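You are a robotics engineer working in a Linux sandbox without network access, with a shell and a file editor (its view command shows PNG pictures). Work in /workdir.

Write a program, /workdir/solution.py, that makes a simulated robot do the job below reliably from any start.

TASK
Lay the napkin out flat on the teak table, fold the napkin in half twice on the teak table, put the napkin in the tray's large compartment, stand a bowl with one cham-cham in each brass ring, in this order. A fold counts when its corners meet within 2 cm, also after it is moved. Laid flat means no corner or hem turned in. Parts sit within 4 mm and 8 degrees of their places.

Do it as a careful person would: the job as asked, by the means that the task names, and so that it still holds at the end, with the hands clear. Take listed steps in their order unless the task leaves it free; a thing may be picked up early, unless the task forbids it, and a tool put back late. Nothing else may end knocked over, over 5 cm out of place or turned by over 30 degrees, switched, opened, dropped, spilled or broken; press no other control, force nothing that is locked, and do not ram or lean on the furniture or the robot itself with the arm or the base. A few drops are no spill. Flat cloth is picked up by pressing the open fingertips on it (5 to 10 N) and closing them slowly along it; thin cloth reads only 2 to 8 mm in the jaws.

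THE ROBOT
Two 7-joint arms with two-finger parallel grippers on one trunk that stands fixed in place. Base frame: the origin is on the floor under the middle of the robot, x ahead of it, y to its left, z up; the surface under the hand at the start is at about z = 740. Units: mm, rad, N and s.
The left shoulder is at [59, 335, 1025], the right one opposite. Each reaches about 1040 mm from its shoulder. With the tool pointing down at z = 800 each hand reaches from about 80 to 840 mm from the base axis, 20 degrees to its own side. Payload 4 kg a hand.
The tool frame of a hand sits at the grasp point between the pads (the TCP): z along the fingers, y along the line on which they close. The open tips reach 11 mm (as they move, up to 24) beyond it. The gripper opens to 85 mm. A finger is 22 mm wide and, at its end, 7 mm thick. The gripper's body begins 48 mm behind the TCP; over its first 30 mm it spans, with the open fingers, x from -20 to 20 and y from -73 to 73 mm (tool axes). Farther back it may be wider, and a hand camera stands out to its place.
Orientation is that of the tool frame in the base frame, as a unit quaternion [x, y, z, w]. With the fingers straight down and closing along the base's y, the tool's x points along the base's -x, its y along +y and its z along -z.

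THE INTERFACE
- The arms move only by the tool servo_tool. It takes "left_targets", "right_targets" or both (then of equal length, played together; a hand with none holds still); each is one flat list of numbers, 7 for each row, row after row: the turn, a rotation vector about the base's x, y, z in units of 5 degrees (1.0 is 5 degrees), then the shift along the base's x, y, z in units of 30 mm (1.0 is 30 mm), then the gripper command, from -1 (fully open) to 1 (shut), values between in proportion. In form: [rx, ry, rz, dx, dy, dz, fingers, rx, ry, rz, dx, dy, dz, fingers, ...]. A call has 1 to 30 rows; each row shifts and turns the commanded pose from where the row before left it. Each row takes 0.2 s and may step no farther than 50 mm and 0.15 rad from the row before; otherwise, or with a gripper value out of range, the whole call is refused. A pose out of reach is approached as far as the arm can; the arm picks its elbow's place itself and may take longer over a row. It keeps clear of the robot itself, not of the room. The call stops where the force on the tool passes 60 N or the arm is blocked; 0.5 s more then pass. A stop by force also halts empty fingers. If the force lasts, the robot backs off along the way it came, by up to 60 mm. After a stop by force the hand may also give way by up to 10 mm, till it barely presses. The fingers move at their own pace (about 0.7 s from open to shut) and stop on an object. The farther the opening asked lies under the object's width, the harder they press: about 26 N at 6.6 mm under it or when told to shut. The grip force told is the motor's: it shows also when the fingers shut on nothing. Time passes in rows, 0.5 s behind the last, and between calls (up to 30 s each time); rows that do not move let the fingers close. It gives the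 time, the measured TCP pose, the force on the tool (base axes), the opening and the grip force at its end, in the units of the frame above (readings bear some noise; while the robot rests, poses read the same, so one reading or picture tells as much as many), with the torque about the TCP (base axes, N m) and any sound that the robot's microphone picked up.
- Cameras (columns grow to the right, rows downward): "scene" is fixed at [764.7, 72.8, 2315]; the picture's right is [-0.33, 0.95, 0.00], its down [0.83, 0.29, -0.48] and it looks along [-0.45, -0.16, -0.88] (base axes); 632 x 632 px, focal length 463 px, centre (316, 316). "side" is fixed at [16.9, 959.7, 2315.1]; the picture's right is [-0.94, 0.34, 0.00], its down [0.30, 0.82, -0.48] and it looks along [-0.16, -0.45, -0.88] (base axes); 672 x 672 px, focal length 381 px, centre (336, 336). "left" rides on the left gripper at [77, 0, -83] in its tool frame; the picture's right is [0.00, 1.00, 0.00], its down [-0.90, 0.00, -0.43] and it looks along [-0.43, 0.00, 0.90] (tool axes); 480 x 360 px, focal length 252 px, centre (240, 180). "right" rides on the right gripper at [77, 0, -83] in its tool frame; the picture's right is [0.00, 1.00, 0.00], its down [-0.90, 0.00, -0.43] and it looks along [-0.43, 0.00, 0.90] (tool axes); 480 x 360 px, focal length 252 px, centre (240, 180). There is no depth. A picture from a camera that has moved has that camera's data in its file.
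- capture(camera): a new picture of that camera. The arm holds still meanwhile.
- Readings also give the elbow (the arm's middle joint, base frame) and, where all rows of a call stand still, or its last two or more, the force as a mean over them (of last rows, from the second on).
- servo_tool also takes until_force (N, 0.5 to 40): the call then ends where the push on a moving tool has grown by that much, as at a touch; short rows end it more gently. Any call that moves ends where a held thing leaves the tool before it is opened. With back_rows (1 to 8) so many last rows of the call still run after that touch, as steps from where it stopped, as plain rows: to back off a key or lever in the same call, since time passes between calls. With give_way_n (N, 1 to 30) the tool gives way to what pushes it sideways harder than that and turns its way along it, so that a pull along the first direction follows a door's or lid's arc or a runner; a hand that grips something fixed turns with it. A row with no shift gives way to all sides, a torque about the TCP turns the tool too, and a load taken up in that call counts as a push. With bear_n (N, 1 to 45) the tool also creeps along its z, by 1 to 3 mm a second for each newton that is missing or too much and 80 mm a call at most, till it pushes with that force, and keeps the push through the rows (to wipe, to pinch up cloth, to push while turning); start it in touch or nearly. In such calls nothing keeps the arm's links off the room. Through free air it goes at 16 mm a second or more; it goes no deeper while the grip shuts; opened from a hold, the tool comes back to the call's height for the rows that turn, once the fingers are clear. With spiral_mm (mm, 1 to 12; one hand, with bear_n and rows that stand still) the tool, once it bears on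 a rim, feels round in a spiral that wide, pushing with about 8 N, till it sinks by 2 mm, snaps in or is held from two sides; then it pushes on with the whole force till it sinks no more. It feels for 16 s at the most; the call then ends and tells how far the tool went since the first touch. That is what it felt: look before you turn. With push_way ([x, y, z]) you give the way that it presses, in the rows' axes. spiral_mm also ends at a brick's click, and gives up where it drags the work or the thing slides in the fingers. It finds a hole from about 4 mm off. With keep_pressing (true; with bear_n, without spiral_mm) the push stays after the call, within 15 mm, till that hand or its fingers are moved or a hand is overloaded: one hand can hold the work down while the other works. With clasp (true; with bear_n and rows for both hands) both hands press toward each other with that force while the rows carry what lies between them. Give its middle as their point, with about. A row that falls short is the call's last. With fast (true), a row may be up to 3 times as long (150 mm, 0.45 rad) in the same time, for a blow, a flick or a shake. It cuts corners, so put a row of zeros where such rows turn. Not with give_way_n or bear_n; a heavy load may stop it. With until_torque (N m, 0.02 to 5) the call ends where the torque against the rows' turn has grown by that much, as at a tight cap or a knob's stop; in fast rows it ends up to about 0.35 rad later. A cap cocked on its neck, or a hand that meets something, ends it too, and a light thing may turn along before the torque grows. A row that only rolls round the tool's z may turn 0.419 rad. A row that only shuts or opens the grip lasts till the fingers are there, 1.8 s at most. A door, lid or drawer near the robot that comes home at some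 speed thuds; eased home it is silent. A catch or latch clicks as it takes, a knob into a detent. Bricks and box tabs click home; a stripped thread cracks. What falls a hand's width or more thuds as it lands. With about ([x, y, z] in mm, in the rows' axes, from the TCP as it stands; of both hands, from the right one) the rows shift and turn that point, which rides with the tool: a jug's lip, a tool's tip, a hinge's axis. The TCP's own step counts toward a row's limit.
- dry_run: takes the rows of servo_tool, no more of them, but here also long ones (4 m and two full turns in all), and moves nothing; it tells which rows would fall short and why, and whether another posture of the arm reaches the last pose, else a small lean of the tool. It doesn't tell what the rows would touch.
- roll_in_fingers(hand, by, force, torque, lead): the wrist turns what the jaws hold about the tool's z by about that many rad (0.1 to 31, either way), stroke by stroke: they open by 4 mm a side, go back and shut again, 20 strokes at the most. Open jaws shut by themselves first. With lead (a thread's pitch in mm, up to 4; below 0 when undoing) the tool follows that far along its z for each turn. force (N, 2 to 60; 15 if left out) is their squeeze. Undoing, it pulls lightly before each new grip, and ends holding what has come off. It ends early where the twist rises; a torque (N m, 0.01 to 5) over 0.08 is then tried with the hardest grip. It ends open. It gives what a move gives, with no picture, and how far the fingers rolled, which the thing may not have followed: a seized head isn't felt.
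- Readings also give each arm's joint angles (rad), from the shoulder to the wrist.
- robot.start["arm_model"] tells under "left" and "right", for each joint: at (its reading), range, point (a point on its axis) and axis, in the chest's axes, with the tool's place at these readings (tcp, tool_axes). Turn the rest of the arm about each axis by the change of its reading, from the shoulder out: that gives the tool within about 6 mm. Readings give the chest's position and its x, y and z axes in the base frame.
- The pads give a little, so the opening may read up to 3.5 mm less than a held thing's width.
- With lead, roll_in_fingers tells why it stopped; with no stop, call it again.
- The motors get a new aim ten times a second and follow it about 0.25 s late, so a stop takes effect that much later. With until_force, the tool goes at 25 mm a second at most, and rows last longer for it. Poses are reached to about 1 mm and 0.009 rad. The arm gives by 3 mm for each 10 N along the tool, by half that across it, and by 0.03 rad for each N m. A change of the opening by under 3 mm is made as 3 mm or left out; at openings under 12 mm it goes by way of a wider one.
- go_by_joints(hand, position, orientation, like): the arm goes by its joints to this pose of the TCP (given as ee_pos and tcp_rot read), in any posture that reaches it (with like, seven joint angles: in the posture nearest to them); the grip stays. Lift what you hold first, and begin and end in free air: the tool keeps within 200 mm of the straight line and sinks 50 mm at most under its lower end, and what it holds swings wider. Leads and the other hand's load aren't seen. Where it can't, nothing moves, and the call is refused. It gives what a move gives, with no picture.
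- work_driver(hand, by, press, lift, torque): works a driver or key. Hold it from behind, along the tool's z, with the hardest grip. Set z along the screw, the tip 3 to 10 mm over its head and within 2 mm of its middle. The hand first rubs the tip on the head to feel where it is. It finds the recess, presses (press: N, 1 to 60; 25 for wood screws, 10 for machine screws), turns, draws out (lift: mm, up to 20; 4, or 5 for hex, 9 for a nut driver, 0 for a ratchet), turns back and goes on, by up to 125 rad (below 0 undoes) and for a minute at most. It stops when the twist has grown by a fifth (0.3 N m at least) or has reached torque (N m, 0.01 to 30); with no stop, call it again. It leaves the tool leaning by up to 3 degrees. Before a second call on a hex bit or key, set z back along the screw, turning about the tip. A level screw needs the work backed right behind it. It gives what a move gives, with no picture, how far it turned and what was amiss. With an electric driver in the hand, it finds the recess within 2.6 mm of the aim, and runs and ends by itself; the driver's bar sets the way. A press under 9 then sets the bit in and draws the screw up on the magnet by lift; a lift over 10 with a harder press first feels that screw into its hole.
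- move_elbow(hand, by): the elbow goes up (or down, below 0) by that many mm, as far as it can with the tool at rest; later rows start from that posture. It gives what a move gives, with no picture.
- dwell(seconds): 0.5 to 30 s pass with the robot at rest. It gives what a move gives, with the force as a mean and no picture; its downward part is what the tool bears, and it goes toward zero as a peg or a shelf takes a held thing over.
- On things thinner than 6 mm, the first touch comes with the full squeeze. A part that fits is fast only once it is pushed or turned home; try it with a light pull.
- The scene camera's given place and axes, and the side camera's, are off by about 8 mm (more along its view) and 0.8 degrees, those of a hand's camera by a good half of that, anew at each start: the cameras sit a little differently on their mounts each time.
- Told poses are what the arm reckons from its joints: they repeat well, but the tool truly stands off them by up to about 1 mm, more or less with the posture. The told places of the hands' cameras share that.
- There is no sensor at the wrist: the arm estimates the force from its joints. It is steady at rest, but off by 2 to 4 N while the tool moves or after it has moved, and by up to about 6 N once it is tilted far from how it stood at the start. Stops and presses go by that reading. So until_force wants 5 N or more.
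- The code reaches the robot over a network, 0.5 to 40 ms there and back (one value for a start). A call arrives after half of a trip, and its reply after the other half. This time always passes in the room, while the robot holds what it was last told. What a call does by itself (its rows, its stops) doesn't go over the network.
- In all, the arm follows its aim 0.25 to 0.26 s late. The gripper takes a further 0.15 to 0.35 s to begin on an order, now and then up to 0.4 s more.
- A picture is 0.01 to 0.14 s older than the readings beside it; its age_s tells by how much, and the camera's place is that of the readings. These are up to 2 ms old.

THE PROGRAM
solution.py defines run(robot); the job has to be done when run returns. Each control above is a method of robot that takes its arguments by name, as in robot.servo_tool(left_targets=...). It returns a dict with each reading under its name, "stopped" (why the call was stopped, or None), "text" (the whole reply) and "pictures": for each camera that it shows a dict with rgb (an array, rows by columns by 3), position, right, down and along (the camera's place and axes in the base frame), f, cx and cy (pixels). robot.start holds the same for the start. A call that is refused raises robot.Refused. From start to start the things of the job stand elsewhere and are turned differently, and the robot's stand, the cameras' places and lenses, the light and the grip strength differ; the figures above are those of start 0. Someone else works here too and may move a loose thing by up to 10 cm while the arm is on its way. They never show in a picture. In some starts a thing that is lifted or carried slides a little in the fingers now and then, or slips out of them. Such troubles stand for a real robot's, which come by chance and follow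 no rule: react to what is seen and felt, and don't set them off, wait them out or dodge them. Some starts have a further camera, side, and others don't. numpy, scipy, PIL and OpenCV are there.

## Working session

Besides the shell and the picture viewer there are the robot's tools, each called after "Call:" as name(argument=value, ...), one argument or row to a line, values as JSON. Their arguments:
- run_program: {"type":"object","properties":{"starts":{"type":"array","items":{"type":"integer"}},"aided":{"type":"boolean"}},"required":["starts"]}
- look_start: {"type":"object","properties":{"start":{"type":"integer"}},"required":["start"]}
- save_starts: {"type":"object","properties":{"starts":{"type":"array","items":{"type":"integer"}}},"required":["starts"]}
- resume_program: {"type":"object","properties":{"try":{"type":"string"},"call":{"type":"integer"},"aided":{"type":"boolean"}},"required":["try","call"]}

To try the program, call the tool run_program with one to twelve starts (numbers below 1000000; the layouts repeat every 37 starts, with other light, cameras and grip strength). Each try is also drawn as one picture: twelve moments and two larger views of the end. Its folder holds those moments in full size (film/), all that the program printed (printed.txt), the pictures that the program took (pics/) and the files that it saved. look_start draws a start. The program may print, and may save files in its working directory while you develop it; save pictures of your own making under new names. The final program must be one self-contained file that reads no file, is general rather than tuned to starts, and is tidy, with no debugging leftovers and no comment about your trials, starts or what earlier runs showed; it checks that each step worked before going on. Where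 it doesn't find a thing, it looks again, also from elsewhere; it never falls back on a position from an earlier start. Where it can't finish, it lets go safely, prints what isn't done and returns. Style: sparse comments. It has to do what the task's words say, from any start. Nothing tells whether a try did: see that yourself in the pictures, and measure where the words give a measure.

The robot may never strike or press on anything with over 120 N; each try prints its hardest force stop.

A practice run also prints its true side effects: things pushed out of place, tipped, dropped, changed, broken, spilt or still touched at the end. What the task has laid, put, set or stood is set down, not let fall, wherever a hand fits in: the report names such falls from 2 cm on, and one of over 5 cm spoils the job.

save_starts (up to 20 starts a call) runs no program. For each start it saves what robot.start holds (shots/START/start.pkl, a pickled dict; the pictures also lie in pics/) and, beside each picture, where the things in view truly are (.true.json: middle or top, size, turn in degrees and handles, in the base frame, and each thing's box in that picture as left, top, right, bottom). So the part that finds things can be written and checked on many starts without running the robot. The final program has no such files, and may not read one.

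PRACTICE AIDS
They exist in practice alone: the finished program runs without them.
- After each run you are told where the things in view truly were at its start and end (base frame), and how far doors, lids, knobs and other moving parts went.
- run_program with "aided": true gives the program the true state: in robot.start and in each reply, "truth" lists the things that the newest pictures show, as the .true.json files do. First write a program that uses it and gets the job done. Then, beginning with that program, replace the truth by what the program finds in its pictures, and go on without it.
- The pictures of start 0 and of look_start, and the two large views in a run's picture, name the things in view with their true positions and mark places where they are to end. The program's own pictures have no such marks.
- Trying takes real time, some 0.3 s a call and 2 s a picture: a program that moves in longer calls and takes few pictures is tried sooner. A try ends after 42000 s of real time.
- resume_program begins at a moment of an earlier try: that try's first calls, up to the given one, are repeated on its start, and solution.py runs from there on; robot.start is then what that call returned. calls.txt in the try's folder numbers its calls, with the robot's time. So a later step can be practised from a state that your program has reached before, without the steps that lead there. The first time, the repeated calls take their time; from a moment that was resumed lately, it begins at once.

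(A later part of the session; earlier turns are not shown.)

```bash
cd /workdir; cat dev/p1.py
```

```text
"""Lay out and fold the napkin, put it in the tray, and serve two bowls of cham-cham."""
import contextlib
import itertools

import cv2
import numpy as np
from scipy import ndimage
from scipy.optimize import minimize
from scipy.spatial.transform import Rotation

TABLE, TABLE_SIZE = 740.0, np.array([580.0, 955.0])
NAPKIN, FIRST_STRIPE = 310.0, 31.0
TRAY_FLOOR, TRAY_RIM, TRAY_SIZE = TABLE + 4, TABLE + 18, (310.0, 210.0)
RING_TOP, RING_INNER, RING_OUTER = TABLE + 8, 36.0, 41.0
BOWL_RADIUS, BOWL_HEIGHT = 37.5, 28.0
PLATE_RADIUS, PLATE_RIM, PLATE_FLOOR = 70.0, TABLE + 16, TABLE + 5
SWEET_LENGTH, SWEET_WIDTH, SWEET_HEIGHT = 46.0, 24.0, 20.0

HANDS = ('left', 'right')
SIDE = {'left': 1, 'right': -1}
OTHER = {'left': 'right', 'right': 'left'}
SHOULDER = {hand: np.array([59.0, 335.0 * side, 1025.0]) for hand, side in SIDE.items()}
CAMERA_AT = np.array([77.0, 0.0, -83.0])
CAMERA_AXES = np.array([[0, 1, 0], [-0.9027, 0, -0.4302], [-0.4302, 0, 0.9027]])
UPPER_ARM, FOREARM, WRIST = 420.8, 314.4, 309.5
DOWN = Rotation.from_quat([0, 1, 0, 0])
OPEN = 85.0
CLEAR, CARRY = TABLE + 100, 38.0
CLOTH, LANE = TABLE + 1.4, 355.0
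FINGER, PINCH, PRESS = 22.0, 46.0, 7.5
HANGING, HALF_HANGING, QUARTER_HANGING = 256.0, 136.0, 200.0
TRIES = 4
LEAN = 45


class Trouble(Exception):
    """A step did not work out."""


def norm(v):
    return float(np.linalg.norm(v))


def unit(v):
    return np.asarray(v, float) / (norm(v) + 1e-9)


def heading(v):
    return float(np.degrees(np.arctan2(v[1], v[0])))


def way(degrees):
    return np.array([np.cos(np.radians(degrees)), np.sin(np.radians(degrees))])


def wrapped(degrees):
    return (degrees + 180) % 360 - 180


def left_of(v):
    return np.array([-v[1], v[0]])


# ---------------------------------------------------------------- pictures

def mount_offset(picture):
    """Shift (mm) and roll (rad) of a hand camera on its mount, from the edges of the open pads."""
    edges = [((11, 44, 6), (11, 44, -23.5), (0, 1, 0), 2), ((11, 49.2, -2), (11, 49.2, -23.5), (0, -1, 0), 2),
             ((11, 45, -25.5), (11, 48.2, -25.5), (0, 0, 1), 2), ((11, 43, 8.7), (11, 44, 8.7), (0, 0, 1), 0),
             ((-11, 42.5, 4), (-11, 42.5, -20), (-1, 0, 0), 0), ((7, 42.5, 11.8), (-6, 42.5, 11.8), (0, 0, 1), 0)]
    pairs, channels = [], []
    for (start, end, brighter, channel), side in itertools.product(edges, (1, -1)):
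        line = np.linspace(start, end, 8)
        pairs.append(np.stack([line + 0.5 * np.array(brighter), line - 0.5 * np.array(brighter)]) * (1, side, 1))
        channels += [channel] * 8
    points = (np.concatenate(pairs, 1) - CAMERA_AT) @ CAMERA_AXES.T
    root = np.sqrt(picture['rgb'].astype(np.float32))

    def contrast(image, guesses, enough):
        seen = points - guesses[:, None, None, :3]
        u, v = np.moveaxis(seen[..., :2] / seen[..., 2:] * picture['f'], -1, 0)
        roll = guesses[:, 3, None, None] / 200
        where = [picture['cy'] - 0.5 + v + roll * u, picture['cx'] - 0.5 + u - roll * v, np.broadcast_to(channels, u.shape)]
        level = ndimage.map_coordinates(image, where, order=1)
        return np.tanh((level[:, 0] - level[:, 1]) / enough).mean(1)

    grid = np.mgrid[-11:12, -11:12, -18:19:2, 0:1].reshape(4, -1).T.astype(float)
    likely = -0.004 * ((grid[:, :3] / (3, 3, 6)) ** 2).sum(1)
    best = grid[np.argmax(contrast(cv2.GaussianBlur(root, (0, 0), 1.5), grid, 0.5) + likely)]
    fine = cv2.GaussianBlur(root, (0, 0), 0.8)
    best = minimize(lambda guess: -contrast(fine, guess[None], 20)[0], best, method='Nelder-Mead',
                    options={'initial_simplex': np.vstack([best, best + np.eye(4)]), 'xatol': 0.03, 'fatol': 5e-5}).x
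    return best[:3] - (0, 0, 1), best[3] / 200


class Shot:
    """A picture from a hand camera, with the mount's offset taken out."""

    def __init__(self, picture, offset, past_fingers=False):
        axes = np.array([picture['right'], picture['down'], picture['along']], float)
        self.rgb = picture['rgb'].astype(np.float32)
        self.centre = np.array(picture['position']) + offset[0] @ axes
        self.axes = Rotation.from_rotvec([0, 0, offset[1]]).as_matrix() @ axes
        self.f, self.cx, self.cy = picture['f'], picture['cx'], picture['cy']
        self.past_fingers = past_fingers

    def sample(self, points):
        """The colours at these points, and which of them are in view and clear of the open fingers."""
        seen = (points - self.centre) @ self.axes.T
        u, v = np.moveaxis(seen[..., :2] / np.maximum(seen[..., 2:], 1) * self.f, -1, 0)
        inside = (abs(u) < self.cx - 2) & (abs(v) < self.cy - 2)
        clear = (v < 25 + 0.5 * np.maximum(abs(u) - 135, 0)) | ((abs(u) < 64) & (v < 130)) | self.past_fingers
        colours = cv2.remap(self.rgb, (u + self.cx - 0.5).astype(np.float32), (v + self.cy - 0.5).astype(np.float32),
                            cv2.INTER_CUBIC)
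        return np.maximum(colours, 0), inside & clear


class Plan:
    """The level z seen from straight above, put together from shots. Rows run along x, columns along y."""

    def __init__(self, shots, z, centre, half, scale):
        size = np.broadcast_to(2 * np.asarray(half) / scale, 2).astype(int)
        self.shots, self.scale, self.origin = shots, scale, np.asarray(centre[:2], float) - half
        self.xy = self.origin + scale * np.moveaxis(np.mgrid[:size[0], :size[1]], 0, -1)
        points = np.dstack([self.xy, np.full(size, z)])
        self.rgb, best = np.zeros((*size, 3), np.float32), np.zeros(size)
        for shot in shots:
            colours, clear = shot.sample(points)
            shared = clear & (best > 0)
            pale = shared & np.all([rgb.min(-1) > 0.5 * rgb.max(-1) + 10 for rgb in (colours, self.rgb)], 0)
            shared = pale if pale.sum() * scale ** 2 > 6000 else shared
            if shared.sum() > 500:
                colours *= np.median((self.rgb[shared] + 4) / (colours[shared] + 4), 0)
            steepness = clear * (shot.centre[2] - z) / np.linalg.norm(points - shot.centre, axis=-1)
            self.rgb[steepness > best] = colours[steepness > best]
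            best = np.maximum(best, steepness)
        self.seen = best > 0
        level = np.log(self.blur(self.rgb, 1.0) + 4)
        self.red, self.yellow, self.light = level[..., 0] - level[..., 1], level[..., 1] - level[..., 2], level[..., 1]
        self.woody = np.minimum(self.red, self.yellow)
        self.teal = self.seen & (self.red < -0.3)
        self.cream = np.clip((self.yellow - self.red) / 0.2, 0, 1.2) * (self.red < 0.36) * ~self.teal
        self.brass = self.seen * np.clip((self.yellow - np.maximum(self.red, 0) - 0.1) / 0.3, 0, 1)

    def blur(self, image, mm):
        return cv2.GaussianBlur(image.astype(np.float32), (0, 0), mm / self.scale)

    def disc(self, mm):
        width = 2 * max(1, round(mm / self.scale)) + 1
        return cv2.getStructuringElement(cv2.MORPH_ELLIPSE, (width, width))

    def shape(self, mask, operation, mm):
        return cv2.morphologyEx(mask.astype(np.uint8), operation, self.disc(mm)) > 0

    def within(self, centre, radius):
        return np.linalg.norm(self.xy - centre, axis=-1) < radius

    def at(self, image, points):
        index = (np.asarray(points) - self.origin) / self.scale
        return ndimage.map_coordinates(image.astype(np.float32), np.moveaxis(index, -1, 0), order=1)

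    def peaks(self, score, least, apart):
        found, score = [], score.copy()
        while score.max() > least:
            index = np.unravel_index(np.argmax(score), score.shape)
            found.append(self.xy[index])
            score[self.within(self.xy[index], apart)] = least
        return found

    def ovals(self, length, width, headings=(0,), fill=None):
        """For each heading and centre, how well an oval with these half axes runs along edges and encloses the fill."""
        root = self.blur(np.sqrt(self.rgb), max(0.8, 0.7 * self.scale))
        gx, gy = (np.gradient(root, axis=axis) for axis in (0, 1))
        gain = self.shape(self.seen, cv2.MORPH_ERODE, 3 * self.scale) / ((gx ** 2 + gy ** 2).sum(-1) + 0.25)
        edges = ((gx + 1j * gy) ** 2).sum(-1) * gain
        reach = int(length / self.scale) + 6
        grid = self.scale * np.moveaxis(np.mgrid[-reach:reach + 1, -reach:reach + 1], 0, -1)
        scores = []
        for along in map(way, headings):
            level = np.linalg.norm(grid @ np.array([along / length, left_of(along) / width]).T, axis=-1)
            normal = np.gradient(level, axis=0) + 1j * np.gradient(level, axis=1) + 1e-9
            outside = (level - 1) / abs(normal)
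            band = np.exp(-0.5 * outside ** 2)
            turn = band * (normal / abs(normal)) ** 2 / band.sum()
            scores.append(correlate(edges.real, turn.real) + correlate(edges.imag, turn.imag))
            if fill is not None:
                inner, outer = outside < 0, (outside > 0) & (outside < 5)
                scores[-1] += correlate(fill, inner / inner.sum() - outer / outer.sum())
        return np.array(scores)

    def stripe(self, point, across):
        """The middle of the napkin's stripe that runs past a point, or the point itself where none shows."""
        offsets = np.arange(-28, 28, 0.25)
        band = point + offsets[:, None, None] * across + np.outer(np.arange(-9, 10), left_of(across))
        profile = np.median(self.at(self.red - self.yellow, band), 1)
        profile = (ndimage.gaussian_filter1d(profile, 10) - ndimage.gaussian_filter1d(profile, 32)) * (abs(offsets) < 20)
        return point + offsets[np.argmax(profile)] * across * (profile.max() > 0.015)

    def share(self, mask, radius):
        """For each centre, the share of a disc that the mask covers."""
        return correlate(mask & self.seen, self.disc(radius) / self.disc(radius).sum())


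def correlate(image, kernel):
    return cv2.filter2D(image.astype(np.float32), -1, kernel, borderType=cv2.BORDER_CONSTANT)


def largest(mask, weight=None):
    labels, count = ndimage.label(mask)
    if not count:
        return mask
    return labels == 1 + np.argmax(ndimage.sum(mask if weight is None else weight, labels, range(1, count + 1)))


def find_table(plan):
    """Lower and upper corner of the teak top: the box of its size that holds the most light wood."""
    wood = plan.seen & (plan.woody > 0.2)
    if wood.sum() * plan.scale ** 2 < 40000:
        return None
    wood &= plan.light > np.percentile(plan.light[wood], 70) - 0.65
    wood &= plan.woody > 0.5 * np.median(plan.woody[wood])
    score = ndimage.uniform_filter(wood - 0.3 * plan.seen, np.round(TABLE_SIZE / plan.scale).astype(int), mode='constant')
    return plan.xy[score > score.max() - 0.001].mean(0) + np.outer((-0.5, 0.5), TABLE_SIZE)


def find_tray(plan, allowed):
    """Lower and upper corner of the tray's rim. Its floor may be white with glare, so the walls have to do."""
    walls = plan.shape(plan.seen & allowed & (plan.red < -0.25), cv2.MORPH_OPEN, 1.5)
    tray = walls & largest(plan.shape(walls, cv2.MORPH_DILATE, 9))
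    if not tray.any() or abs(np.ptp(plan.xy[tray], axis=0) - TRAY_SIZE).max() > 18:
        return None
    return np.array([plan.xy[tray].min(0), plan.xy[tray].max(0)])


def find_rings(plan):
    reach = int((RING_OUTER + 6) / plan.scale)
    radius = plan.scale * np.hypot(*np.mgrid[-reach:reach + 1, -reach:reach + 1])
    ring = (radius > RING_INNER) & (radius < RING_OUTER)
    around = (abs(radius - RING_INNER + 3) < 2) | (abs(radius - RING_OUTER - 3) < 2)
    score = correlate(plan.blur(plan.brass, 0.8), ring / ring.sum() - around / around.sum())
    return plan.peaks(score, 0.25, 2 * RING_OUTER)


def find_dishes(plan, radius, allowed=True):
    """Centres of round grey or white dishes, the clearest first. An empty ring in glare is none."""
    grey = plan.share((plan.red < 0.3) & ~plan.teal & (plan.light > 3), radius - 4)
    around = plan.share(plan.brass > 0.5, 45) - 0.44 * plan.share(plan.brass > 0.5, 30)
    wood, sweet = plan.share(plan.red > 0.3, radius + 25), plan.share(plan.cream > 0.5, 18)
    return [centre for centre in plan.peaks(plan.ovals(radius, radius)[0] * (grey > 0.4) * allowed, 0.4, 1.7 * radius)
            if plan.at(grey, [centre]) > 0.6 and plan.at((around < 0.1) | (wood > 0.3) | (sweet > 0.3), [centre])]


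def find_sweets(plan, allowed=True):
    """Centre and heading of each cham-cham, the clearest first."""
    headings = np.arange(0, 180, 6)
    scores = plan.ovals(SWEET_LENGTH / 2, SWEET_WIDTH / 2, headings, plan.cream)
    best = scores.max(0) * (plan.share(plan.cream > 0.4, 8) > 0.7) * allowed
    return [(centre, headings[np.argmax([plan.at(score, [centre])[0] for score in scores])])
            for centre in plan.peaks(best, 0.85, SWEET_WIDTH - 2)]


class Corner:
    """A tip of the napkin's outline: its place, the ways its two edges leave it, and how like a true corner it is."""

    def __init__(self, index, place, ahead, back):
        self.index, self.place, self.ahead, self.back = index, place, ahead, back
        self.inward = unit(left_of(ahead) - left_of(back))
        self.angle = float(np.degrees(np.arccos(np.clip(ahead @ back, -1, 1))))
        self.square = self.pattern = 0.0

    @property
    def clean(self):
        return self.square > 0.7 and self.pattern > 0.64

    @property
    def likeness(self):
        return self.square + max(self.pattern, 0)


class Cloth:
    """The napkin as it lies in a plan."""

    def __init__(self, plan, allowed):
        self.plan = plan
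        pale = plan.seen & allowed & (plan.red > -0.2) & (plan.light > 2.6)
        pink = plan.red - plan.yellow
        stripes = pale & (pink > 0.03) & (plan.woody < 0.35)
        weight = pale & (plan.red > -0.05) & (pink > -0.3)
        pink = np.maximum(pink - plan.blur(pink * weight, 9) / (plan.blur(weight, 9) + 1e-3), 0) * weight
        stripes &= plan.blur(pink, 1.3) > 0.09
        core = largest(plan.shape(pale & (plan.woody < 0.3), cv2.MORPH_OPEN, 4), stripes)
        if (core & stripes).sum() * plan.scale ** 2 < 300:
            raise Trouble('the napkin is not in view')
        around = plan.shape(stripes & core, cv2.MORPH_DILATE, 5)
        white = np.median(plan.woody[around])
        self.mask = self.grow(around & (plan.woody < white + 0.07) & (plan.red > white - 0.1), ~pale, white)
        self.pink = plan.blur(np.minimum(pink, 0.14) * self.mask, 1.5)
        self.area = self.mask.sum() * plan.scale ** 2
        self.centre = plan.xy[self.mask].mean(0)
        self.whole = not (plan.shape(self.mask, cv2.MORPH_DILATE, 4) & ~np.pad(plan.seen[1:-1, 1:-1], 1)).any()
        self.outline = self.trace()
        self.corners = self.find_corners()

    def grow(self, seeds, barred, white):
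        """Floods from the stripes and from plain wood and tray, so that glare beside the cloth is left out."""
        plan = self.plan
        plain = (plan.woody > white + 0.23) | (plan.red < white - 0.2)
        markers = np.where(barred | plan.shape(plain, cv2.MORPH_ERODE, 2), 1, 2 * seeds)
        relief = np.dstack([250 * plan.woody + 60, 70 * np.log(plan.blur(plan.rgb[..., 2], 1) + 4) - 150, 0 * plan.woody])
        flooded = cv2.watershed(np.clip(relief, 0, 255).astype(np.uint8), markers.astype(np.int32))
        mask = plan.blur(np.select([flooded == 2, flooded < 0], [1, 0.5]), 1.2) > 0.5
        return ndimage.binary_fill_holes(largest(plan.shape(mask, cv2.MORPH_OPEN, 2), seeds))

    def trace(self):
        """The outline, counterclockwise, a point for each millimetre."""
        contour = max(cv2.findContours(self.mask.astype(np.uint8), cv2.RETR_EXTERNAL, cv2.CHAIN_APPROX_NONE)[0], key=len)
        points = self.plan.origin + self.plan.scale * contour[:, 0, ::-1]
        if cv2.contourArea(points.astype(np.float32), oriented=True) < 0:
            points = points[::-1]
        points = ndimage.gaussian_filter1d(points, 1.0, axis=0, mode='wrap')
        run = np.r_[0, np.cumsum(np.linalg.norm(np.diff(points, axis=0), axis=1))]
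        return np.column_stack([np.interp(np.arange(0, run[-1]), run, column) for column in points.T])

    def find_corners(self):
        outline = self.outline
        ahead, back = np.roll(outline, -14, 0) - outline, np.roll(outline, 14, 0) - outline
        inner = np.degrees(np.arctan2(back[:, 1], back[:, 0]) - np.arctan2(ahead[:, 1], ahead[:, 0])) % 360
        tips = list(np.flatnonzero((inner < 140) & (inner == ndimage.minimum_filter1d(inner, 25, mode='wrap'))))
        for farthest in np.argmax(outline @ way(np.arange(45, 360, 90)), 0):
            if all(norm(outline[farthest] - outline[tip]) > 40 for tip in tips):
                tips.append(farthest)
        corners = []
        for index in tips:
            arms = [np.take(outline, index + sign * np.arange(5, 26), 0, mode='wrap') for sign in (1, -1)]
            ways = [unit(arm[10:].mean(0) - arm[:11].mean(0)) for arm in arms]
            normals = np.array([left_of(w) for w in ways])
            place = np.linalg.lstsq(normals, [n @ arm.mean(0) for n, arm in zip(normals, arms)], rcond=None)[0]
            corner = Corner(index, place if norm(place - outline[index]) < 7 else outline[index], *ways)
            self.judge(corner)
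            corners.append(corner)
        return corners

    def judge(self, corner):
        """Compares the outline with a right angle, and the stripes with those of a true corner."""
        sides = np.array([way(heading(corner.inward) + turn) for turn in (-45, 45)])
        grid = np.moveaxis(np.mgrid[-13:28:2, -13:28:2], 0, -1)
        cloth, quadrant = self.plan.at(self.mask, corner.place + grid @ sides), (grid > 0).all(-1)
        weight = np.exp(-np.linalg.norm(grid, axis=-1) / 15)
        corner.square = 1 - (weight * abs(cloth - quadrant)).sum() / (weight * quadrant).sum()
        sides = np.array([way(heading(corner.inward) + turn * np.clip(corner.angle, 76, 104)) for turn in (-0.5, 0.5)])
        grid = np.moveaxis(np.mgrid[4:52:2, 4:52:2], 0, -1)
        seen = (self.plan.at(self.pink, corner.place + grid @ sides) + 1e-6 * grid[..., 0]).ravel()
        corner.pattern = max(np.corrcoef(seen, np.exp(-0.5 * ((grid - stripes) / 4) ** 2).sum(-1).ravel())[0, 1]
                             for stripes in itertools.product(FIRST_STRIPE + np.array([-4, -1, 2, 5]), repeat=2))

    def quadrangle(self):
        """The corners near right, far right, far left and near left, by lines fitted to the sides."""
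        box = cv2.boxPoints(cv2.minAreaRect(self.outline.astype(np.float32)))
        if cv2.contourArea(box, oriented=True) < 0:
            box = box[::-1]
        box = np.roll(box, -np.argmax((np.roll(box, -1, 0) - box)[:, 0] / np.linalg.norm(np.roll(box, -1, 0) - box, axis=1)), 0)
        sides = np.roll(box, -1, 0) - box
        gaps = np.array([(self.outline - start) @ left_of(unit(side)) for start, side in zip(box, sides)])
        lines = []
        for k in range(4):
            points = self.outline[np.argmin(gaps, 0) == k]
            line = cv2.fitLine(points.astype(np.float32), cv2.DIST_HUBER, 0, 0.01, 0.01).ravel()
            lines.append((left_of(line[:2]), left_of(line[:2]) @ line[2:]))
        return np.array([np.linalg.lstsq([lines[k - 1][0], lines[k][0]], [lines[k - 1][1], lines[k][1]], rcond=None)[0]
                         for k in range(4)])

    def measures(self, short, long, spare):
        """Whether the napkin fills a rectangle of this size and stands out by no more than so much."""
        sides = np.sort(cv2.minAreaRect(self.outline.astype(np.float32))[1]) - (short, long)
        return self.whole and sides.min() > -10 and sides.max() < spare and self.area > 0.92 * short * long

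    def skew(self):
        corners = self.quadrangle()
        return heading(corners[1:3].sum(0) - corners[::3].sum(0))

    def tucked(self):
        """The side on which a far corner of the spread napkin is turned in, if any."""
        gaps = [np.linalg.norm(self.outline - corner, axis=1).min() for corner in self.quadrangle()[1:3]]
        if self.area > 0.98 * NAPKIN ** 2 and 11 < max(gaps) < 30:
            return 'right' if gaps[0] > gaps[1] else 'left'

    def lies_flat(self):
        tips = [min(self.corners, key=lambda tip: norm(tip.place - corner)) for corner in self.quadrangle()]
        sides = np.array([norm(tips[k].place - tips[k - 1].place) for k in range(4)])
        diagonals = [norm(tips[k].place - tips[k + 2].place) for k in range(2)]
        return (self.whole and self.area > 0.98 * NAPKIN ** 2 and abs(sides - NAPKIN - 1).max() < 15
                and np.ptp(diagonals) < 26 and all(tip.square > 0.68 and tip.pattern > 0.55 for tip in tips))
```

```bash
cd /workdir; cat dev/p2.py
```

```text
# ---------------------------------------------------------------- arms

def pose(xy, z, yaw, width, lean=(0, 0)):
    """Place of the fingertips, turn about the vertical, lean of the fingers toward x and y (degrees), and opening."""
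    return np.array([xy[0], xy[1], z, yaw, lean[0], lean[1], width], float)


def changed(p, shift=(0, 0), z=None, width=None):
    return pose(p[:2] + shift, p[2] if z is None else z, p[3], p[6] if width is None else width, p[4:6])


def tool_frame(p):
    turn = Rotation.from_rotvec(np.radians([p[5], -p[4], 0])) * Rotation.from_euler('z', p[3], degrees=True) * DOWN
    beyond = np.sqrt(57 ** 2 - (p[6] / 2 - 6.3) ** 2) - 32.7
    return p[:3] - beyond * turn.apply([0, 0, 1]), turn


def posture(hand, p):
    """Joint angles for a pose with the elbow up, or None where the pose is out of easy reach."""
    tcp, turn = tool_frame(p)
    fingers = turn.apply([0, 0, 1])
    wrist = tcp - WRIST * fingers - SHOULDER[hand]
    span = norm(wrist)
    if not 265 < span < 716:
        return None
    upper = np.arccos(wrist[2] / span) - np.arccos((UPPER_ARM ** 2 + span ** 2 - FOREARM ** 2) / (2 * UPPER_ARM * span))
    elbow = np.arccos((span ** 2 - UPPER_ARM ** 2 - FOREARM ** 2) / (2 * UPPER_ARM * FOREARM))
    bend = np.arccos(np.clip(np.append(np.sin(upper + elbow) * unit(wrist[:2]), np.cos(upper + elbow)) @ fingers, -1, 1))
    if bend > np.radians(107):
        return None
    swing, roll = SIDE[hand] * np.radians([heading(wrist), p[3] - heading(wrist)])
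    return np.array([-swing, upper, 0, elbow, 0, bend, np.pi - roll])


def reaches(hand, p):
    return posture(hand, p) is not None


def leaned(hand, p, along=None, most=66):
    """The pose with the least extra lean that brings it into reach."""
    along = unit(p[:2] - SHOULDER[hand][:2]) if along is None else along
    for lean in sorted(range(-most, most + 1, 2), key=abs):
        tried = pose(p, p[2], p[3], p[6], p[4:6] + lean * along)
        if reaches(hand, tried):
            return tried
    raise Trouble(f'a place is out of the {hand} hand\'s reach')


def yaws(hand, xy, yaw, period):
    """All turns of that kind that the wrist can take at this place."""
    outward = heading(np.asarray(xy[:2]) - SHOULDER[hand][:2])
    return [turn for turn in yaw % period + np.arange(-720, 720, period) if 12 < SIDE[hand] * (turn - outward) < 348]


def nearest(values, to):
    return min(values, key=lambda value: norm(value - to))


def view(hand, at, distance, yaw):
    """An open hand whose camera has this point in the clear part of its picture, as steeply as the arm allows."""
    outward = unit(at[:2] - SHOULDER[hand][:2])
    for lean in sorted(range(-30, 67, 3), key=abs):
        p = pose((0, 0), 0, yaw, OPEN, lean * outward - 10 * way(yaw))
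        tcp, turn = tool_frame(p)
        p[:3] = at - turn.apply(CAMERA_AT + distance * np.array([-0.174, 0, 0.985])) - tcp
        if reaches(hand, p):
            return p
    raise Trouble(f'the {hand} camera cannot get a place into view')


def aside(hand):
    return leaned(hand, pose((300, 620 * SIDE[hand]), 1030, 100 * SIDE[hand], OPEN))


def foremost(p):
    """How far ahead the hand's camera, fingers or wrist come."""
    tcp, turn = tool_frame(p)
    return tcp[0] + max(turn.apply([CAMERA_AT, (0, 45, 0), (0, -45, 0), (0, 0, -150), (0, 0, -WRIST)])[:, 0] + (32, 20, 20, 55, 55))


def gap_between(first, second):
    """Room between two upright hands, each taken as discs for its wrist, camera and knuckles."""
    radii = np.array([54, 42, 25, 25])
    discs = [p[:2] + np.array([(0, 0), -77 * way(p[3]), 38 * way(p[3] + 90), 38 * way(p[3] - 90)]) for p in (first, second)]
    return (np.linalg.norm(discs[0][:, None] - discs[1], axis=-1) - radii - radii[:, None]).min()


class Arms:
    """Both arms, moved through poses. A leg maps hands to poses; it may also give a step (mm) and a least count of rows."""

    def __init__(self, robot):
        self.robot, self.reading = robot, dict(robot.start)
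        self.offsets = {hand: mount_offset(robot.start['pictures'][hand]) for hand in HANDS}
        self.pose = {hand: self.measured(hand, OPEN) for hand in HANDS}
        self.drift, self.wall = {}, np.inf

    def measured(self, hand, width):
        turn, tcp = Rotation.from_quat(self.reading[hand + '_tcp_rot']), np.array(self.reading[hand + '_ee_pos'])
        fingers = turn.apply([0, 0, 1])
        p = pose((0, 0), 0, 0, width, np.degrees(np.arccos(np.clip(-fingers[2], -1, 1))) * unit(fingers[:2]))
        origin, unturned = tool_frame(p)
        yaw = np.degrees((turn * unturned.inv()).as_rotvec() @ -fingers)
        rough = heading(tcp - WRIST * fingers - SHOULDER[hand])
        rough += SIDE[hand] * (180 - np.degrees(self.reading[hand + '_joint angles'][6]))
        p[:4] = *(tcp - origin), yaw + 360 * round((rough - yaw) / 360)
        return p

    def width(self, hand):
        return self.reading[hand + '_grip_width']

    def force(self, hand):
        return np.array(self.reading[hand + '_ft_force'])

    def look(self, hand, past_fingers=False):
        return Shot(self.robot.capture(camera=hand)['pictures'][hand], self.offsets[hand], past_fingers)

    def move(self, *legs, rest=0):
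        hands = [hand for hand in HANDS if any(hand in leg for leg in legs)]
        path = [{hand: self.pose[hand] for hand in hands}]
        for leg in legs:
            start = path[-1]
            change = {hand: leg.get(hand, start[hand]) - start[hand] for hand in hands}
            shift = max(norm(tool_frame(start[hand] + change[hand])[0] - tool_frame(start[hand])[0]) for hand in hands)
            turn = max(abs(change[hand][3]) + norm(change[hand][4:6]) for hand in hands)
            count = int(np.ceil(max(leg.get('rows', 1), shift / leg.get('step', 43), turn / 8.4)))
            path += [{hand: start[hand] + change[hand] * (k + 1) / count for hand in hands} for k in range(count)]
        if any(foremost(p) > max(self.wall, foremost(path[0][hand])) for poses in path for hand, p in poses.items()):
            raise Trouble('a hand would come too near the wall')
        path += path[-1:] * rest
        for first in range(0, len(path) - 1, 30):
            self.play(path[first:first + 31])
        self.drift.update({hand: 0.7 * (self.reading[hand + '_ee_pos'] - tool_frame(p)[0]).clip(-5, 5)
                           for hand, p in path[-1].items() if rest and p[2] > CLOTH + 20})

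    def play(self, path):
        rows = {}
        for hand in path[0]:
            frames = [tool_frame(poses[hand]) for poses in path]
            frames[0] = frames[0][0] + self.drift.pop(hand, 0), frames[0][1]
            rows[hand + '_targets'] = [
                float(value) for (here, turn), (there, new_turn), poses in zip(frames, frames[1:], path[1:])
                for value in (*(new_turn * turn.inv()).as_rotvec(degrees=True) / 5, *(there - here) / 30,
                              np.clip(1 - 2 * poses[hand][6] / OPEN, -1, 1))]
        self.follow(path[-1], self.robot.servo_tool, **rows)

    def follow(self, targets, control, **arguments):
        try:
            self.reading.update(control(**arguments))
        except self.robot.Refused as refusal:
            raise Trouble(f'a move was refused: {refusal}') from None
        short = any(norm(tool_frame(p)[0] - self.reading[hand + '_ee_pos']) > 12 for hand, p in targets.items())
        if short or self.reading['stopped'] or 'out of reach' in self.reading['text']:
            self.pose.update({hand: self.measured(hand, p[6]) for hand, p in targets.items()})
            raise Trouble(self.reading['stopped'] or 'a hand fell short')
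        self.pose.update(targets)

    def route(self, start, targets):
        """Legs along straight lines, leaning where the way leaves easy reach."""
        count = 1 + int(max(norm(p[:3] - start[hand][:3]) for hand, p in targets.items()) / 130)
        return [{hand: leaned(hand, start[hand] + (p - start[hand]) * (k + 1) / count) for hand, p in targets.items()}
                for k in range(count)]

    def travel(self, targets):
        """Takes empty hands over all that is on the table. A hand with no target steps aside."""
        targets = {hand: targets.get(hand, aside(hand)) for hand in HANDS}

        def high(poses):
            return {hand: leaned(hand, changed(p, z=max(p[2], CLEAR))) for hand, p in poses.items()}

        if min(p[2] for p in self.pose.values()) < CLEAR - 1:
            self.move(high(self.pose))
        above = high(targets)
        try:
            self.move(*self.route(self.pose, above), rest=1)
            astray = [hand for hand in HANDS if abs(self.reading[hand + '_joint angles'][2]) > 1.5]
        except Trouble:
            astray = sorted(HANDS, key=lambda hand: SIDE[hand] * (self.pose[hand][1] - above[hand][1]))
        for hand in astray:
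            tcp, turn = tool_frame(above[hand])
            self.drift.pop(hand, None)
            self.follow({hand: above[hand]}, self.robot.go_by_joints, hand=hand, position=tcp.tolist(),
                        orientation=turn.as_quat().tolist(), like=posture(hand, above[hand]).tolist())
        if astray or min(p[2] for p in targets.values()) < CLEAR:
            self.move(targets, rest=2)
```

```bash
cd /workdir; cat dev/p3.py
```

```text
# ---------------------------------------------------------------- the table

class Scene:
    """What was last seen on the teak table."""

    def __init__(self, arms):
        self.arms = arms
        self.table = self.tray = self.plate = self.napkin = None
        self.bowls, self.shots, self.serving = [], [], False

    def look_pair(self, centre, spread, distance):
        self.arms.travel({hand: view(hand, np.array([centre[0], centre[1] + spread * side, TABLE]), distance, 90 * side)
                          for hand, side in SIDE.items()})
        return [self.arms.look(hand) for hand in HANDS]

    def look_at(self, hand, at, distance, yaw=None):
        """A plan of the level of this point, from a camera above it."""
        if yaw is None:
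            yaw = nearest(yaws(hand, at, self.arms.pose[hand][3], 10), self.arms.pose[hand][3])
        self.arms.travel({hand: view(hand, at, distance, yaw)})
        return Plan([self.arms.look(hand)], at[2], at, 0.5 * distance, distance / 300)

    def look_wide(self, centre):
        self.shots += self.look_pair((np.clip(centre[0] - 60, 450, 640), np.clip(centre[1], -280, 330)), 300, 500)

    def find_top(self):
        """Looks down from above the table's middle, as far as that is known, until the middle stays where it is."""
        first = [Shot(self.arms.robot.start['pictures'][hand], self.arms.offsets[hand]) for hand in HANDS]
        aim = None
        for blind in ((600, 0), (600, -250), (600, 300), (450, 0)):
            self.table = find_table(Plan(self.shots + first, TABLE, (600, 0), (500, 900), 4))
            centre = blind if self.table is None else self.table.mean(0)
            if aim is not None and norm(np.subtract(centre, aim)) < 90:
                return
            aim = centre
            self.look_wide(aim)
        if self.table is None:
            raise Trouble('the teak table cannot be found')

    def survey(self):
        self.shots = []
        for shift in ((0, 0), (-120, 50), (120, -50)):
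            if self.table is None:
                self.find_top()
            else:
                self.look_wide(self.table.mean(0) + shift)
            self.arms.wall = self.table[1, 0] + 5
            near = self.table.mean(0) - (70, 0) + shift if self.napkin is None or any(shift) else self.napkin
            self.shots += self.look_pair(near, 95, 340)
            missing = self.take_stock()
            if not missing:
                return
        raise Trouble(f'{missing} cannot be found')

    def take_stock(self):
        """Finds the things in the survey's shots; tells what is missing."""
        area = self.table.mean(0), (self.table[1] - self.table[0]) / 2 + 30, 1.5
        plan = Plan(self.shots, TRAY_RIM, *area)
        tray, plates = find_tray(plan, inside(self.table, plan.xy, 20)), find_dishes(plan, PLATE_RADIUS, inside(self.table, plan.xy, 30))
        if tray is None or not plates:
            return 'the tray' if plates else 'the plate'
        self.tray, self.plate = tray, plates[0]
        plan = Plan(self.shots, TABLE + BOWL_HEIGHT, *area)
        bowls = find_dishes(plan, BOWL_RADIUS, inside(self.table, plan.xy, 15) & ~plan.within(self.plate, 90))
        bowls = [bowl for bowl in bowls if self.serving or not inside(tray, bowl)]
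        if len(bowls) < 2:
            return 'a bowl'
        self.bowls = bowls[:2]
        plan = Plan(self.shots, CLOTH, *area)
        try:
            self.napkin = Cloth(plan, self.off_dishes(plan)).centre
        except Trouble:
            return 'the napkin'

    def dishes(self):
        return [(self.plate, PLATE_RADIUS)] + [(bowl, BOWL_RADIUS) for bowl in self.bowls]

    def off_dishes(self, plan):
        return np.all([inside(self.table, plan.xy, -20)] + [~plan.within(c, radius + 6) for c, radius in self.dishes()], 0)

    def disturbed(self, shots, cloth):
        """Whether a dish or the tray shows where there was none."""
        for z, radius, known in ((PLATE_RIM, PLATE_RADIUS, [self.plate]), (TABLE + BOWL_HEIGHT, BOWL_RADIUS, self.bowls)):
            plan = Plan(shots, z, self.napkin, 300, 1.5)
            allowed = inside(self.table, plan.xy, 20) & ~inside(self.tray, plan.xy) & (cloth.plan.at(cloth.mask, plan.xy) < 0.5)
            found = find_dishes(plan, radius, allowed & (radius == PLATE_RADIUS or ~plan.within(self.plate, 90)))
            if any(norm(nearest(known, centre) - centre) > 25 for centre in found):
                return True
        return (plan.teal & inside(self.table, plan.xy) & ~inside(self.tray, plan.xy, -25)).sum() * plan.scale ** 2 > 1500

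    def look_at_napkin(self, shots=None):
        for distance in (340, 340, 440, 520, 340):
            if distance > 500:
                self.survey()
            shots = shots or self.look_pair(self.napkin, 0.28 * distance, distance)
            with contextlib.suppress(Trouble):
                plan = Plan(shots, CLOTH, self.napkin, 260, 1.0)
                cloth = Cloth(plan, self.off_dishes(plan))
                self.napkin = cloth.centre
                if cloth.whole:
                    if self.disturbed(shots, cloth):
                        self.survey()
                    return cloth
            shots = None
        raise Trouble('the napkin cannot be seen whole')

    def floor(self, xy):
        if inside(self.tray, xy):
            return TRAY_FLOOR
        return PLATE_FLOOR if norm(xy - self.plate) < PLATE_RADIUS - 10 else TABLE

    def free(self, xy, margin):
        """Whether a place is this far from the table's edges, the dishes and the tray's walls."""
        low, high = self.tray
        compartment = np.array([(high[0] - TRAY_SIZE[1], low[1]), high])
        return (inside(self.table, xy, margin) and all(norm(xy - centre) > radius + margin for centre, radius in self.dishes())
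                and (not inside(self.tray, xy, -margin) or inside(compartment, xy, margin + 6)))

    def free_spot(self, bowl, hands, near, leftmost=-np.inf):
        """The free place nearest to a point where these hands can stand and take this bowl."""
        spots = np.mgrid[tuple(slice(low + 65, high - 65, 10) for low, high in self.table.T)].reshape(2, -1).T
        good = ~inside(self.tray, spots, -70) & (spots[:, 1] > leftmost)
        others = [dish for dish in self.dishes() if norm(dish[0] - bowl) > 30]
        for centre, radius in others + ([] if inside(self.tray, self.napkin) else [(self.napkin, 130)]):
            good &= np.linalg.norm(spots - centre, axis=1) > radius + BOWL_RADIUS + 25
        for hand in hands:
            good &= abs(np.linalg.norm(spots - SHOULDER[hand][:2], axis=1) - 485) < 205
        if not good.any():
            raise Trouble('there is no free place for a bowl')
        return nearest(spots[good], near)


def inside(box, xy, margin=0):
    return ((xy > box[0] + margin) & (xy < box[1] - margin)).all(-1)


def nearer_hand(xy):
    return 'left' if xy[1] > 0 else 'right'


# ---------------------------------------------------------------- bowls and sweets

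class Server:
    """Moves the dishes and the cham-chams."""

    def __init__(self, scene):
        self.scene, self.arms = scene, scene.arms
        self.rings, self.taken_from = [], {}

    def find_bowl(self, hand, index, yaw=None):
        """Looks into a bowl and notes its place; tells how many cham-chams it holds."""
        bowls = self.scene.bowls
        for distance in (210, 380, 210):
            rim = self.scene.floor(bowls[index]) + BOWL_HEIGHT
            plan = self.scene.look_at(hand, np.append(bowls[index], rim), distance, yaw)
            found = find_dishes(plan, BOWL_RADIUS, ~plan.within(bowls[1 - index], 50) & ~plan.within(self.scene.plate, 70))
            if found:
                moved, bowls[index] = norm(found[0] - bowls[index]), found[0]
                if moved < 25 and distance < 300:
                    plan = Plan(plan.shots, rim - 14, found[0], 60, 0.8)
                    return len(find_sweets(plan, plan.within(found[0], 19)))
        raise Trouble('a bowl is not where it was')

    def find_loose_sweet(self):
        """The hand for a cham-cham that is in no bowl, its centre and its heading."""
        scene = self.scene

        def loose(plan):
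            allowed = [inside(scene.table, plan.xy)] + [~plan.within(bowl, BOWL_RADIUS + 8) for bowl in scene.bowls]
            return find_sweets(plan, np.all(allowed, 0))

        def places():
            yield scene.plate
            scene.survey()
            plan = Plan(scene.shots, TABLE + 12, scene.table.mean(0), (scene.table[1] - scene.table[0]) / 2, 1.5)
            yield from (centre for centre, _ in loose(plan))
            yield from (scene.plate, *scene.bowls, (scene.plate + np.mean(scene.bowls, 0)) / 2)

        for place in places():
            hand = nearer_hand(place + (0, 100))
            for distance in (270, 190, 190):
                found = loose(scene.look_at(hand, np.append(place, scene.floor(place) + SWEET_HEIGHT / 2), distance))
                if not found:
                    break
                centre, along = min(found, key=lambda sweet: norm(sweet[0] - place))
                if distance < 200 and norm(centre - place) < 15:
                    return hand, centre, along
                place = centre
        raise Trouble('no loose cham-cham can be found')

    def take(self, hand, grip, squeezed, thickness):
        """Comes down round a thing, grips it and lifts it just clear of the dishes."""
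        arms = self.arms
        above = leaned(hand, changed(grip, z=TABLE + 65))
        arms.move({hand: above}, {hand: changed(grip, z=grip[2] + 22), 'step': 22}, {hand: grip, 'step': 11})
        self.taken_from[hand] = grip
        arms.move({hand: changed(grip, width=squeezed), 'rows': 3}, rest=2)
        if abs(arms.width(hand) - thickness) > 4:
            raise Trouble('the grip missed')
        lift = TABLE + CARRY - self.scene.floor(grip[:2])
        arms.move({hand: changed(grip, z=grip[2] + lift, width=squeezed), 'step': 14})

    def carry(self, hand, to):
        arms = self.arms
        thickness = arms.width(hand)
        arms.move(*(dict(leg, step=32) for leg in arms.route(arms.pose, {hand: to})), rest=2)
        if arms.width(hand) < thickness - 2:
            raise Trouble('a thing has slipped out')

    def set_down(self, hand, at):
        held = self.arms.pose[hand][6]
        self.arms.move({hand: changed(at, z=at[2] + 7, width=held), 'step': 14},
                       {hand: changed(at, width=held), 'step': 4}, rest=2)
        self.taken_from.pop(hand, None)
        self.arms.move({hand: at, 'rows': 3}, {}, {hand: changed(at, z=at[2] + 30), 'step': 15})

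    def put_back(self):
        """Returns whatever a hand still holds to where it came from."""
        for hand, grip in list(self.taken_from.items()):
            del self.taken_from[hand]
            held = self.arms.pose[hand]
            if self.arms.width(hand) > held[6] + 1.5:
                height = grip[2] + TABLE + CARRY - self.scene.floor(grip[:2])
                self.arms.move({hand: changed(held, z=height), 'step': 14})
                self.carry(hand, changed(grip, z=height, width=held[6]))
                self.set_down(hand, grip)

    def fill(self, index):
        """Sees to it that a bowl holds a cham-cham."""
        scene, arms = self.scene, self.arms
        if self.find_bowl(nearer_hand(scene.bowls[index]), index):
            return
        hand, centre, along = self.find_loose_sweet()
        bowl = scene.bowls[index]
        yaw = nearest(yaws(hand, centre, along, 180), arms.pose[hand][3])
        grip = leaned(hand, pose(centre, scene.floor(centre) + 5, yaw, 40), most=16)
        arms.travel({hand: changed(grip, z=CLEAR)})
        self.take(hand, grip, SWEET_WIDTH - 3, SWEET_WIDTH)
        yaw = nearest(yaws(hand, bowl, yaw, 10), yaw)
        self.carry(hand, leaned(hand, changed(arms.pose[hand], bowl + 45 * way(yaw) - centre) + (0, 0, 0, yaw - grip[3], 0, 0, 0)))
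        plan = Plan([arms.look(hand)], scene.floor(bowl) + BOWL_HEIGHT, bowl, 90, 0.8)
        found = find_dishes(plan, BOWL_RADIUS, plan.within(bowl, 40))
        if not found:
            raise Trouble('a bowl is not where it was')
        scene.bowls[index] = found[0]
        down = leaned(hand, pose(found[0], scene.floor(bowl) + 9.5, yaw, 34), most=16)
        self.carry(hand, changed(down, z=arms.pose[hand][2], width=arms.pose[hand][6]))
        self.set_down(hand, down)
        if not self.find_bowl(hand, index):
            raise Trouble('the cham-cham is not in the bowl')

    def bowl_grips(self, hand, index, goal):
        """Poses for taking a bowl and for standing it at the goal, leaning alike so that it stays level."""
        scene = self.scene
        others = [dish for k, dish in enumerate(scene.dishes()) if k != index + 1]

        def options(place, lean):
            for yaw in yaws(hand, place, 0, 15):
                grip = pose(place, scene.floor(place) + 15, yaw, OPEN, lean * way(yaw))
                fingers = [place + side * 46 * way(yaw + 90) for side in (1, -1)]
                free = all(norm(finger - centre) > radius + 13 for finger in fingers for centre, radius in others)
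                across = not inside(scene.tray, place) or abs(way(yaw)[0]) > 0.6
                if free and across and reaches(hand, grip) and reaches(hand, changed(grip, z=grip[2] + CARRY)):
                    yield grip

        for lean in sorted(range(-15, 16, 3), key=abs):
            pairs = list(itertools.product(options(scene.bowls[index], lean), options(goal, lean)))
            if pairs:
                return min(pairs, key=lambda pair: abs(pair[0][3] - pair[1][3]) + 0.3 * abs(pair[1][3] - 160 * SIDE[hand]))

    def held_at(self, hand):
        """How far the rim of the held bowl lies ahead of the fingertips, or None where it does not show."""
        p = self.arms.pose[hand]
        plan = Plan([self.arms.look(hand, past_fingers=True)], TABLE + CARRY + BOWL_HEIGHT, p, 60, 0.5)
        seen = plan.peaks(plan.ovals(BOWL_RADIUS, BOWL_RADIUS)[0] * plan.within(p[:2], 16), 0.3, 50)
        return (seen[0] - p[:2]) @ way(p[3]) if seen else None

    def move_bowl(self, hand, index, goal, ring=None):
        scene, arms = self.scene, self.arms
        grips = self.bowl_grips(hand, index, goal)
        if grips:
            sweets = self.find_bowl(hand, index, grips[0][3])
            grips = self.bowl_grips(hand, index, goal)
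        if not grips:
            raise Trouble('a bowl cannot be gripped')
        grip, down = grips
        arms.travel({hand: changed(grip, z=CLEAR)})
        self.take(hand, grip, 68, 2 * BOWL_RADIUS)
        held, before = changed(down, z=arms.pose[hand][2], width=68), self.held_at(hand)
        if ring is not None:
            self.carry(hand, leaned(hand, changed(held, 50 * way(held[3]))))
            found = find_rings(Plan([arms.look(hand)], RING_TOP, goal, 85, 0.5))
            if not found or norm(nearest(found, goal) - goal) > 30:
                raise Trouble('a ring is not where it was')
            goal = self.rings[ring] = nearest(found, goal)
        self.carry(hand, changed(held, goal - held[:2]))
        after = self.held_at(hand)
        slide = 0 if after is None else after - np.clip(before or 0, -5, 5)
        self.set_down(hand, changed(down, goal - slide * way(held[3]) - down[:2]))
        scene.bowls[index] = goal
        if self.find_bowl(hand, index, down[3]) < sweets:
            raise Trouble('a cham-cham has left its bowl')

    def find_places(self):
        """Notes the rings; one that a bowl hides is taken to be where it was, unless the tray has moved."""
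        scene = self.scene
        middle = np.array([scene.tray[0, 0] + 55, scene.tray[:, 1].mean(), RING_TOP])
        hand = nearer_hand(middle)
        for yaw in (90, 270, 180):
            self.arms.travel({hand: view(hand, middle, 300, yaw * SIDE[hand])})
            rings = find_rings(Plan([self.arms.look(hand)], RING_TOP, middle, (110, 130), 0.6))
            for bowl in scene.bowls:
                if inside(scene.tray, bowl) and all(norm(bowl - ring) > 50 for ring in rings):
                    rings.append(nearest([ring for ring in self.rings if norm(ring - bowl) < 25] or [bowl], bowl))
            if len(rings) == 2:
                self.rings = sorted(rings, key=lambda ring: ring[1])
                return
        raise Trouble('the rings cannot be found')

    def stand(self, index, ring):
        """Takes a bowl to a ring, by way of the table where no hand reaches both, until it sits in its middle."""
        scene = self.scene
        for _ in range(4):
            bowl, goal = scene.bowls[index], self.rings[ring]
            hands = [hand for hand in (nearer_hand(goal), OTHER[nearer_hand(goal)]) if self.bowl_grips(hand, index, goal)]
            if not hands:
                self.move_bowl(nearer_hand(bowl), index, scene.free_spot(bowl, HANDS, (bowl + goal) / 2))
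                continue
            self.move_bowl(hands[0], index, goal, ring)
            if norm(scene.bowls[index] - self.rings[ring]) < 3.2:
                return
        raise Trouble('a bowl does not sit in its ring')

    def serve(self):
        scene = self.scene
        scene.survey()
        for index in (0, 1):
            self.fill(index)
        self.find_places()
        scene.serving = True
        order = min(((0, 1), (1, 0)), key=lambda order: sum(
            np.sqrt(norm(scene.bowls[index] - ring)) for index, ring in zip(order, self.rings)))
        for ring, index in enumerate(order):
            if norm(scene.bowls[index] - self.rings[ring]) > 3.2:
                self.stand(index, ring)
        for ring, index in enumerate(order):
            sweets = self.find_bowl(nearer_hand(self.rings[ring]), index)
            if sweets != 1 or norm(scene.bowls[index] - self.rings[ring]) > 6:
                raise Trouble('a ring is not served')

    def push_plate(self, by):
        """Slides the plate to the left with shut fingers."""
        hand = 'left'
        plan = self.scene.look_at(hand, np.append(self.scene.plate, PLATE_RIM), 300, 180)
        found = find_dishes(plan, PLATE_RADIUS)
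        if not found or norm(found[0] - self.scene.plate) > 15:
            raise Trouble('the plate is not where it was')
        start = leaned(hand, pose(found[0] - (0, PLATE_RADIUS + 17), TABLE + 7, 180, 0))
        end = leaned(hand, changed(start, (0, by + 9)))
        self.arms.travel({hand: changed(start, z=CLEAR)})
        self.arms.move({hand: changed(start, z=TABLE + 35)}, {hand: start, 'step': 14}, {hand: end, 'step': 5}, {},
                       {hand: changed(end, (0, -8)), 'step': 8})
        self.scene.plate = found[0] + (0, by)
```

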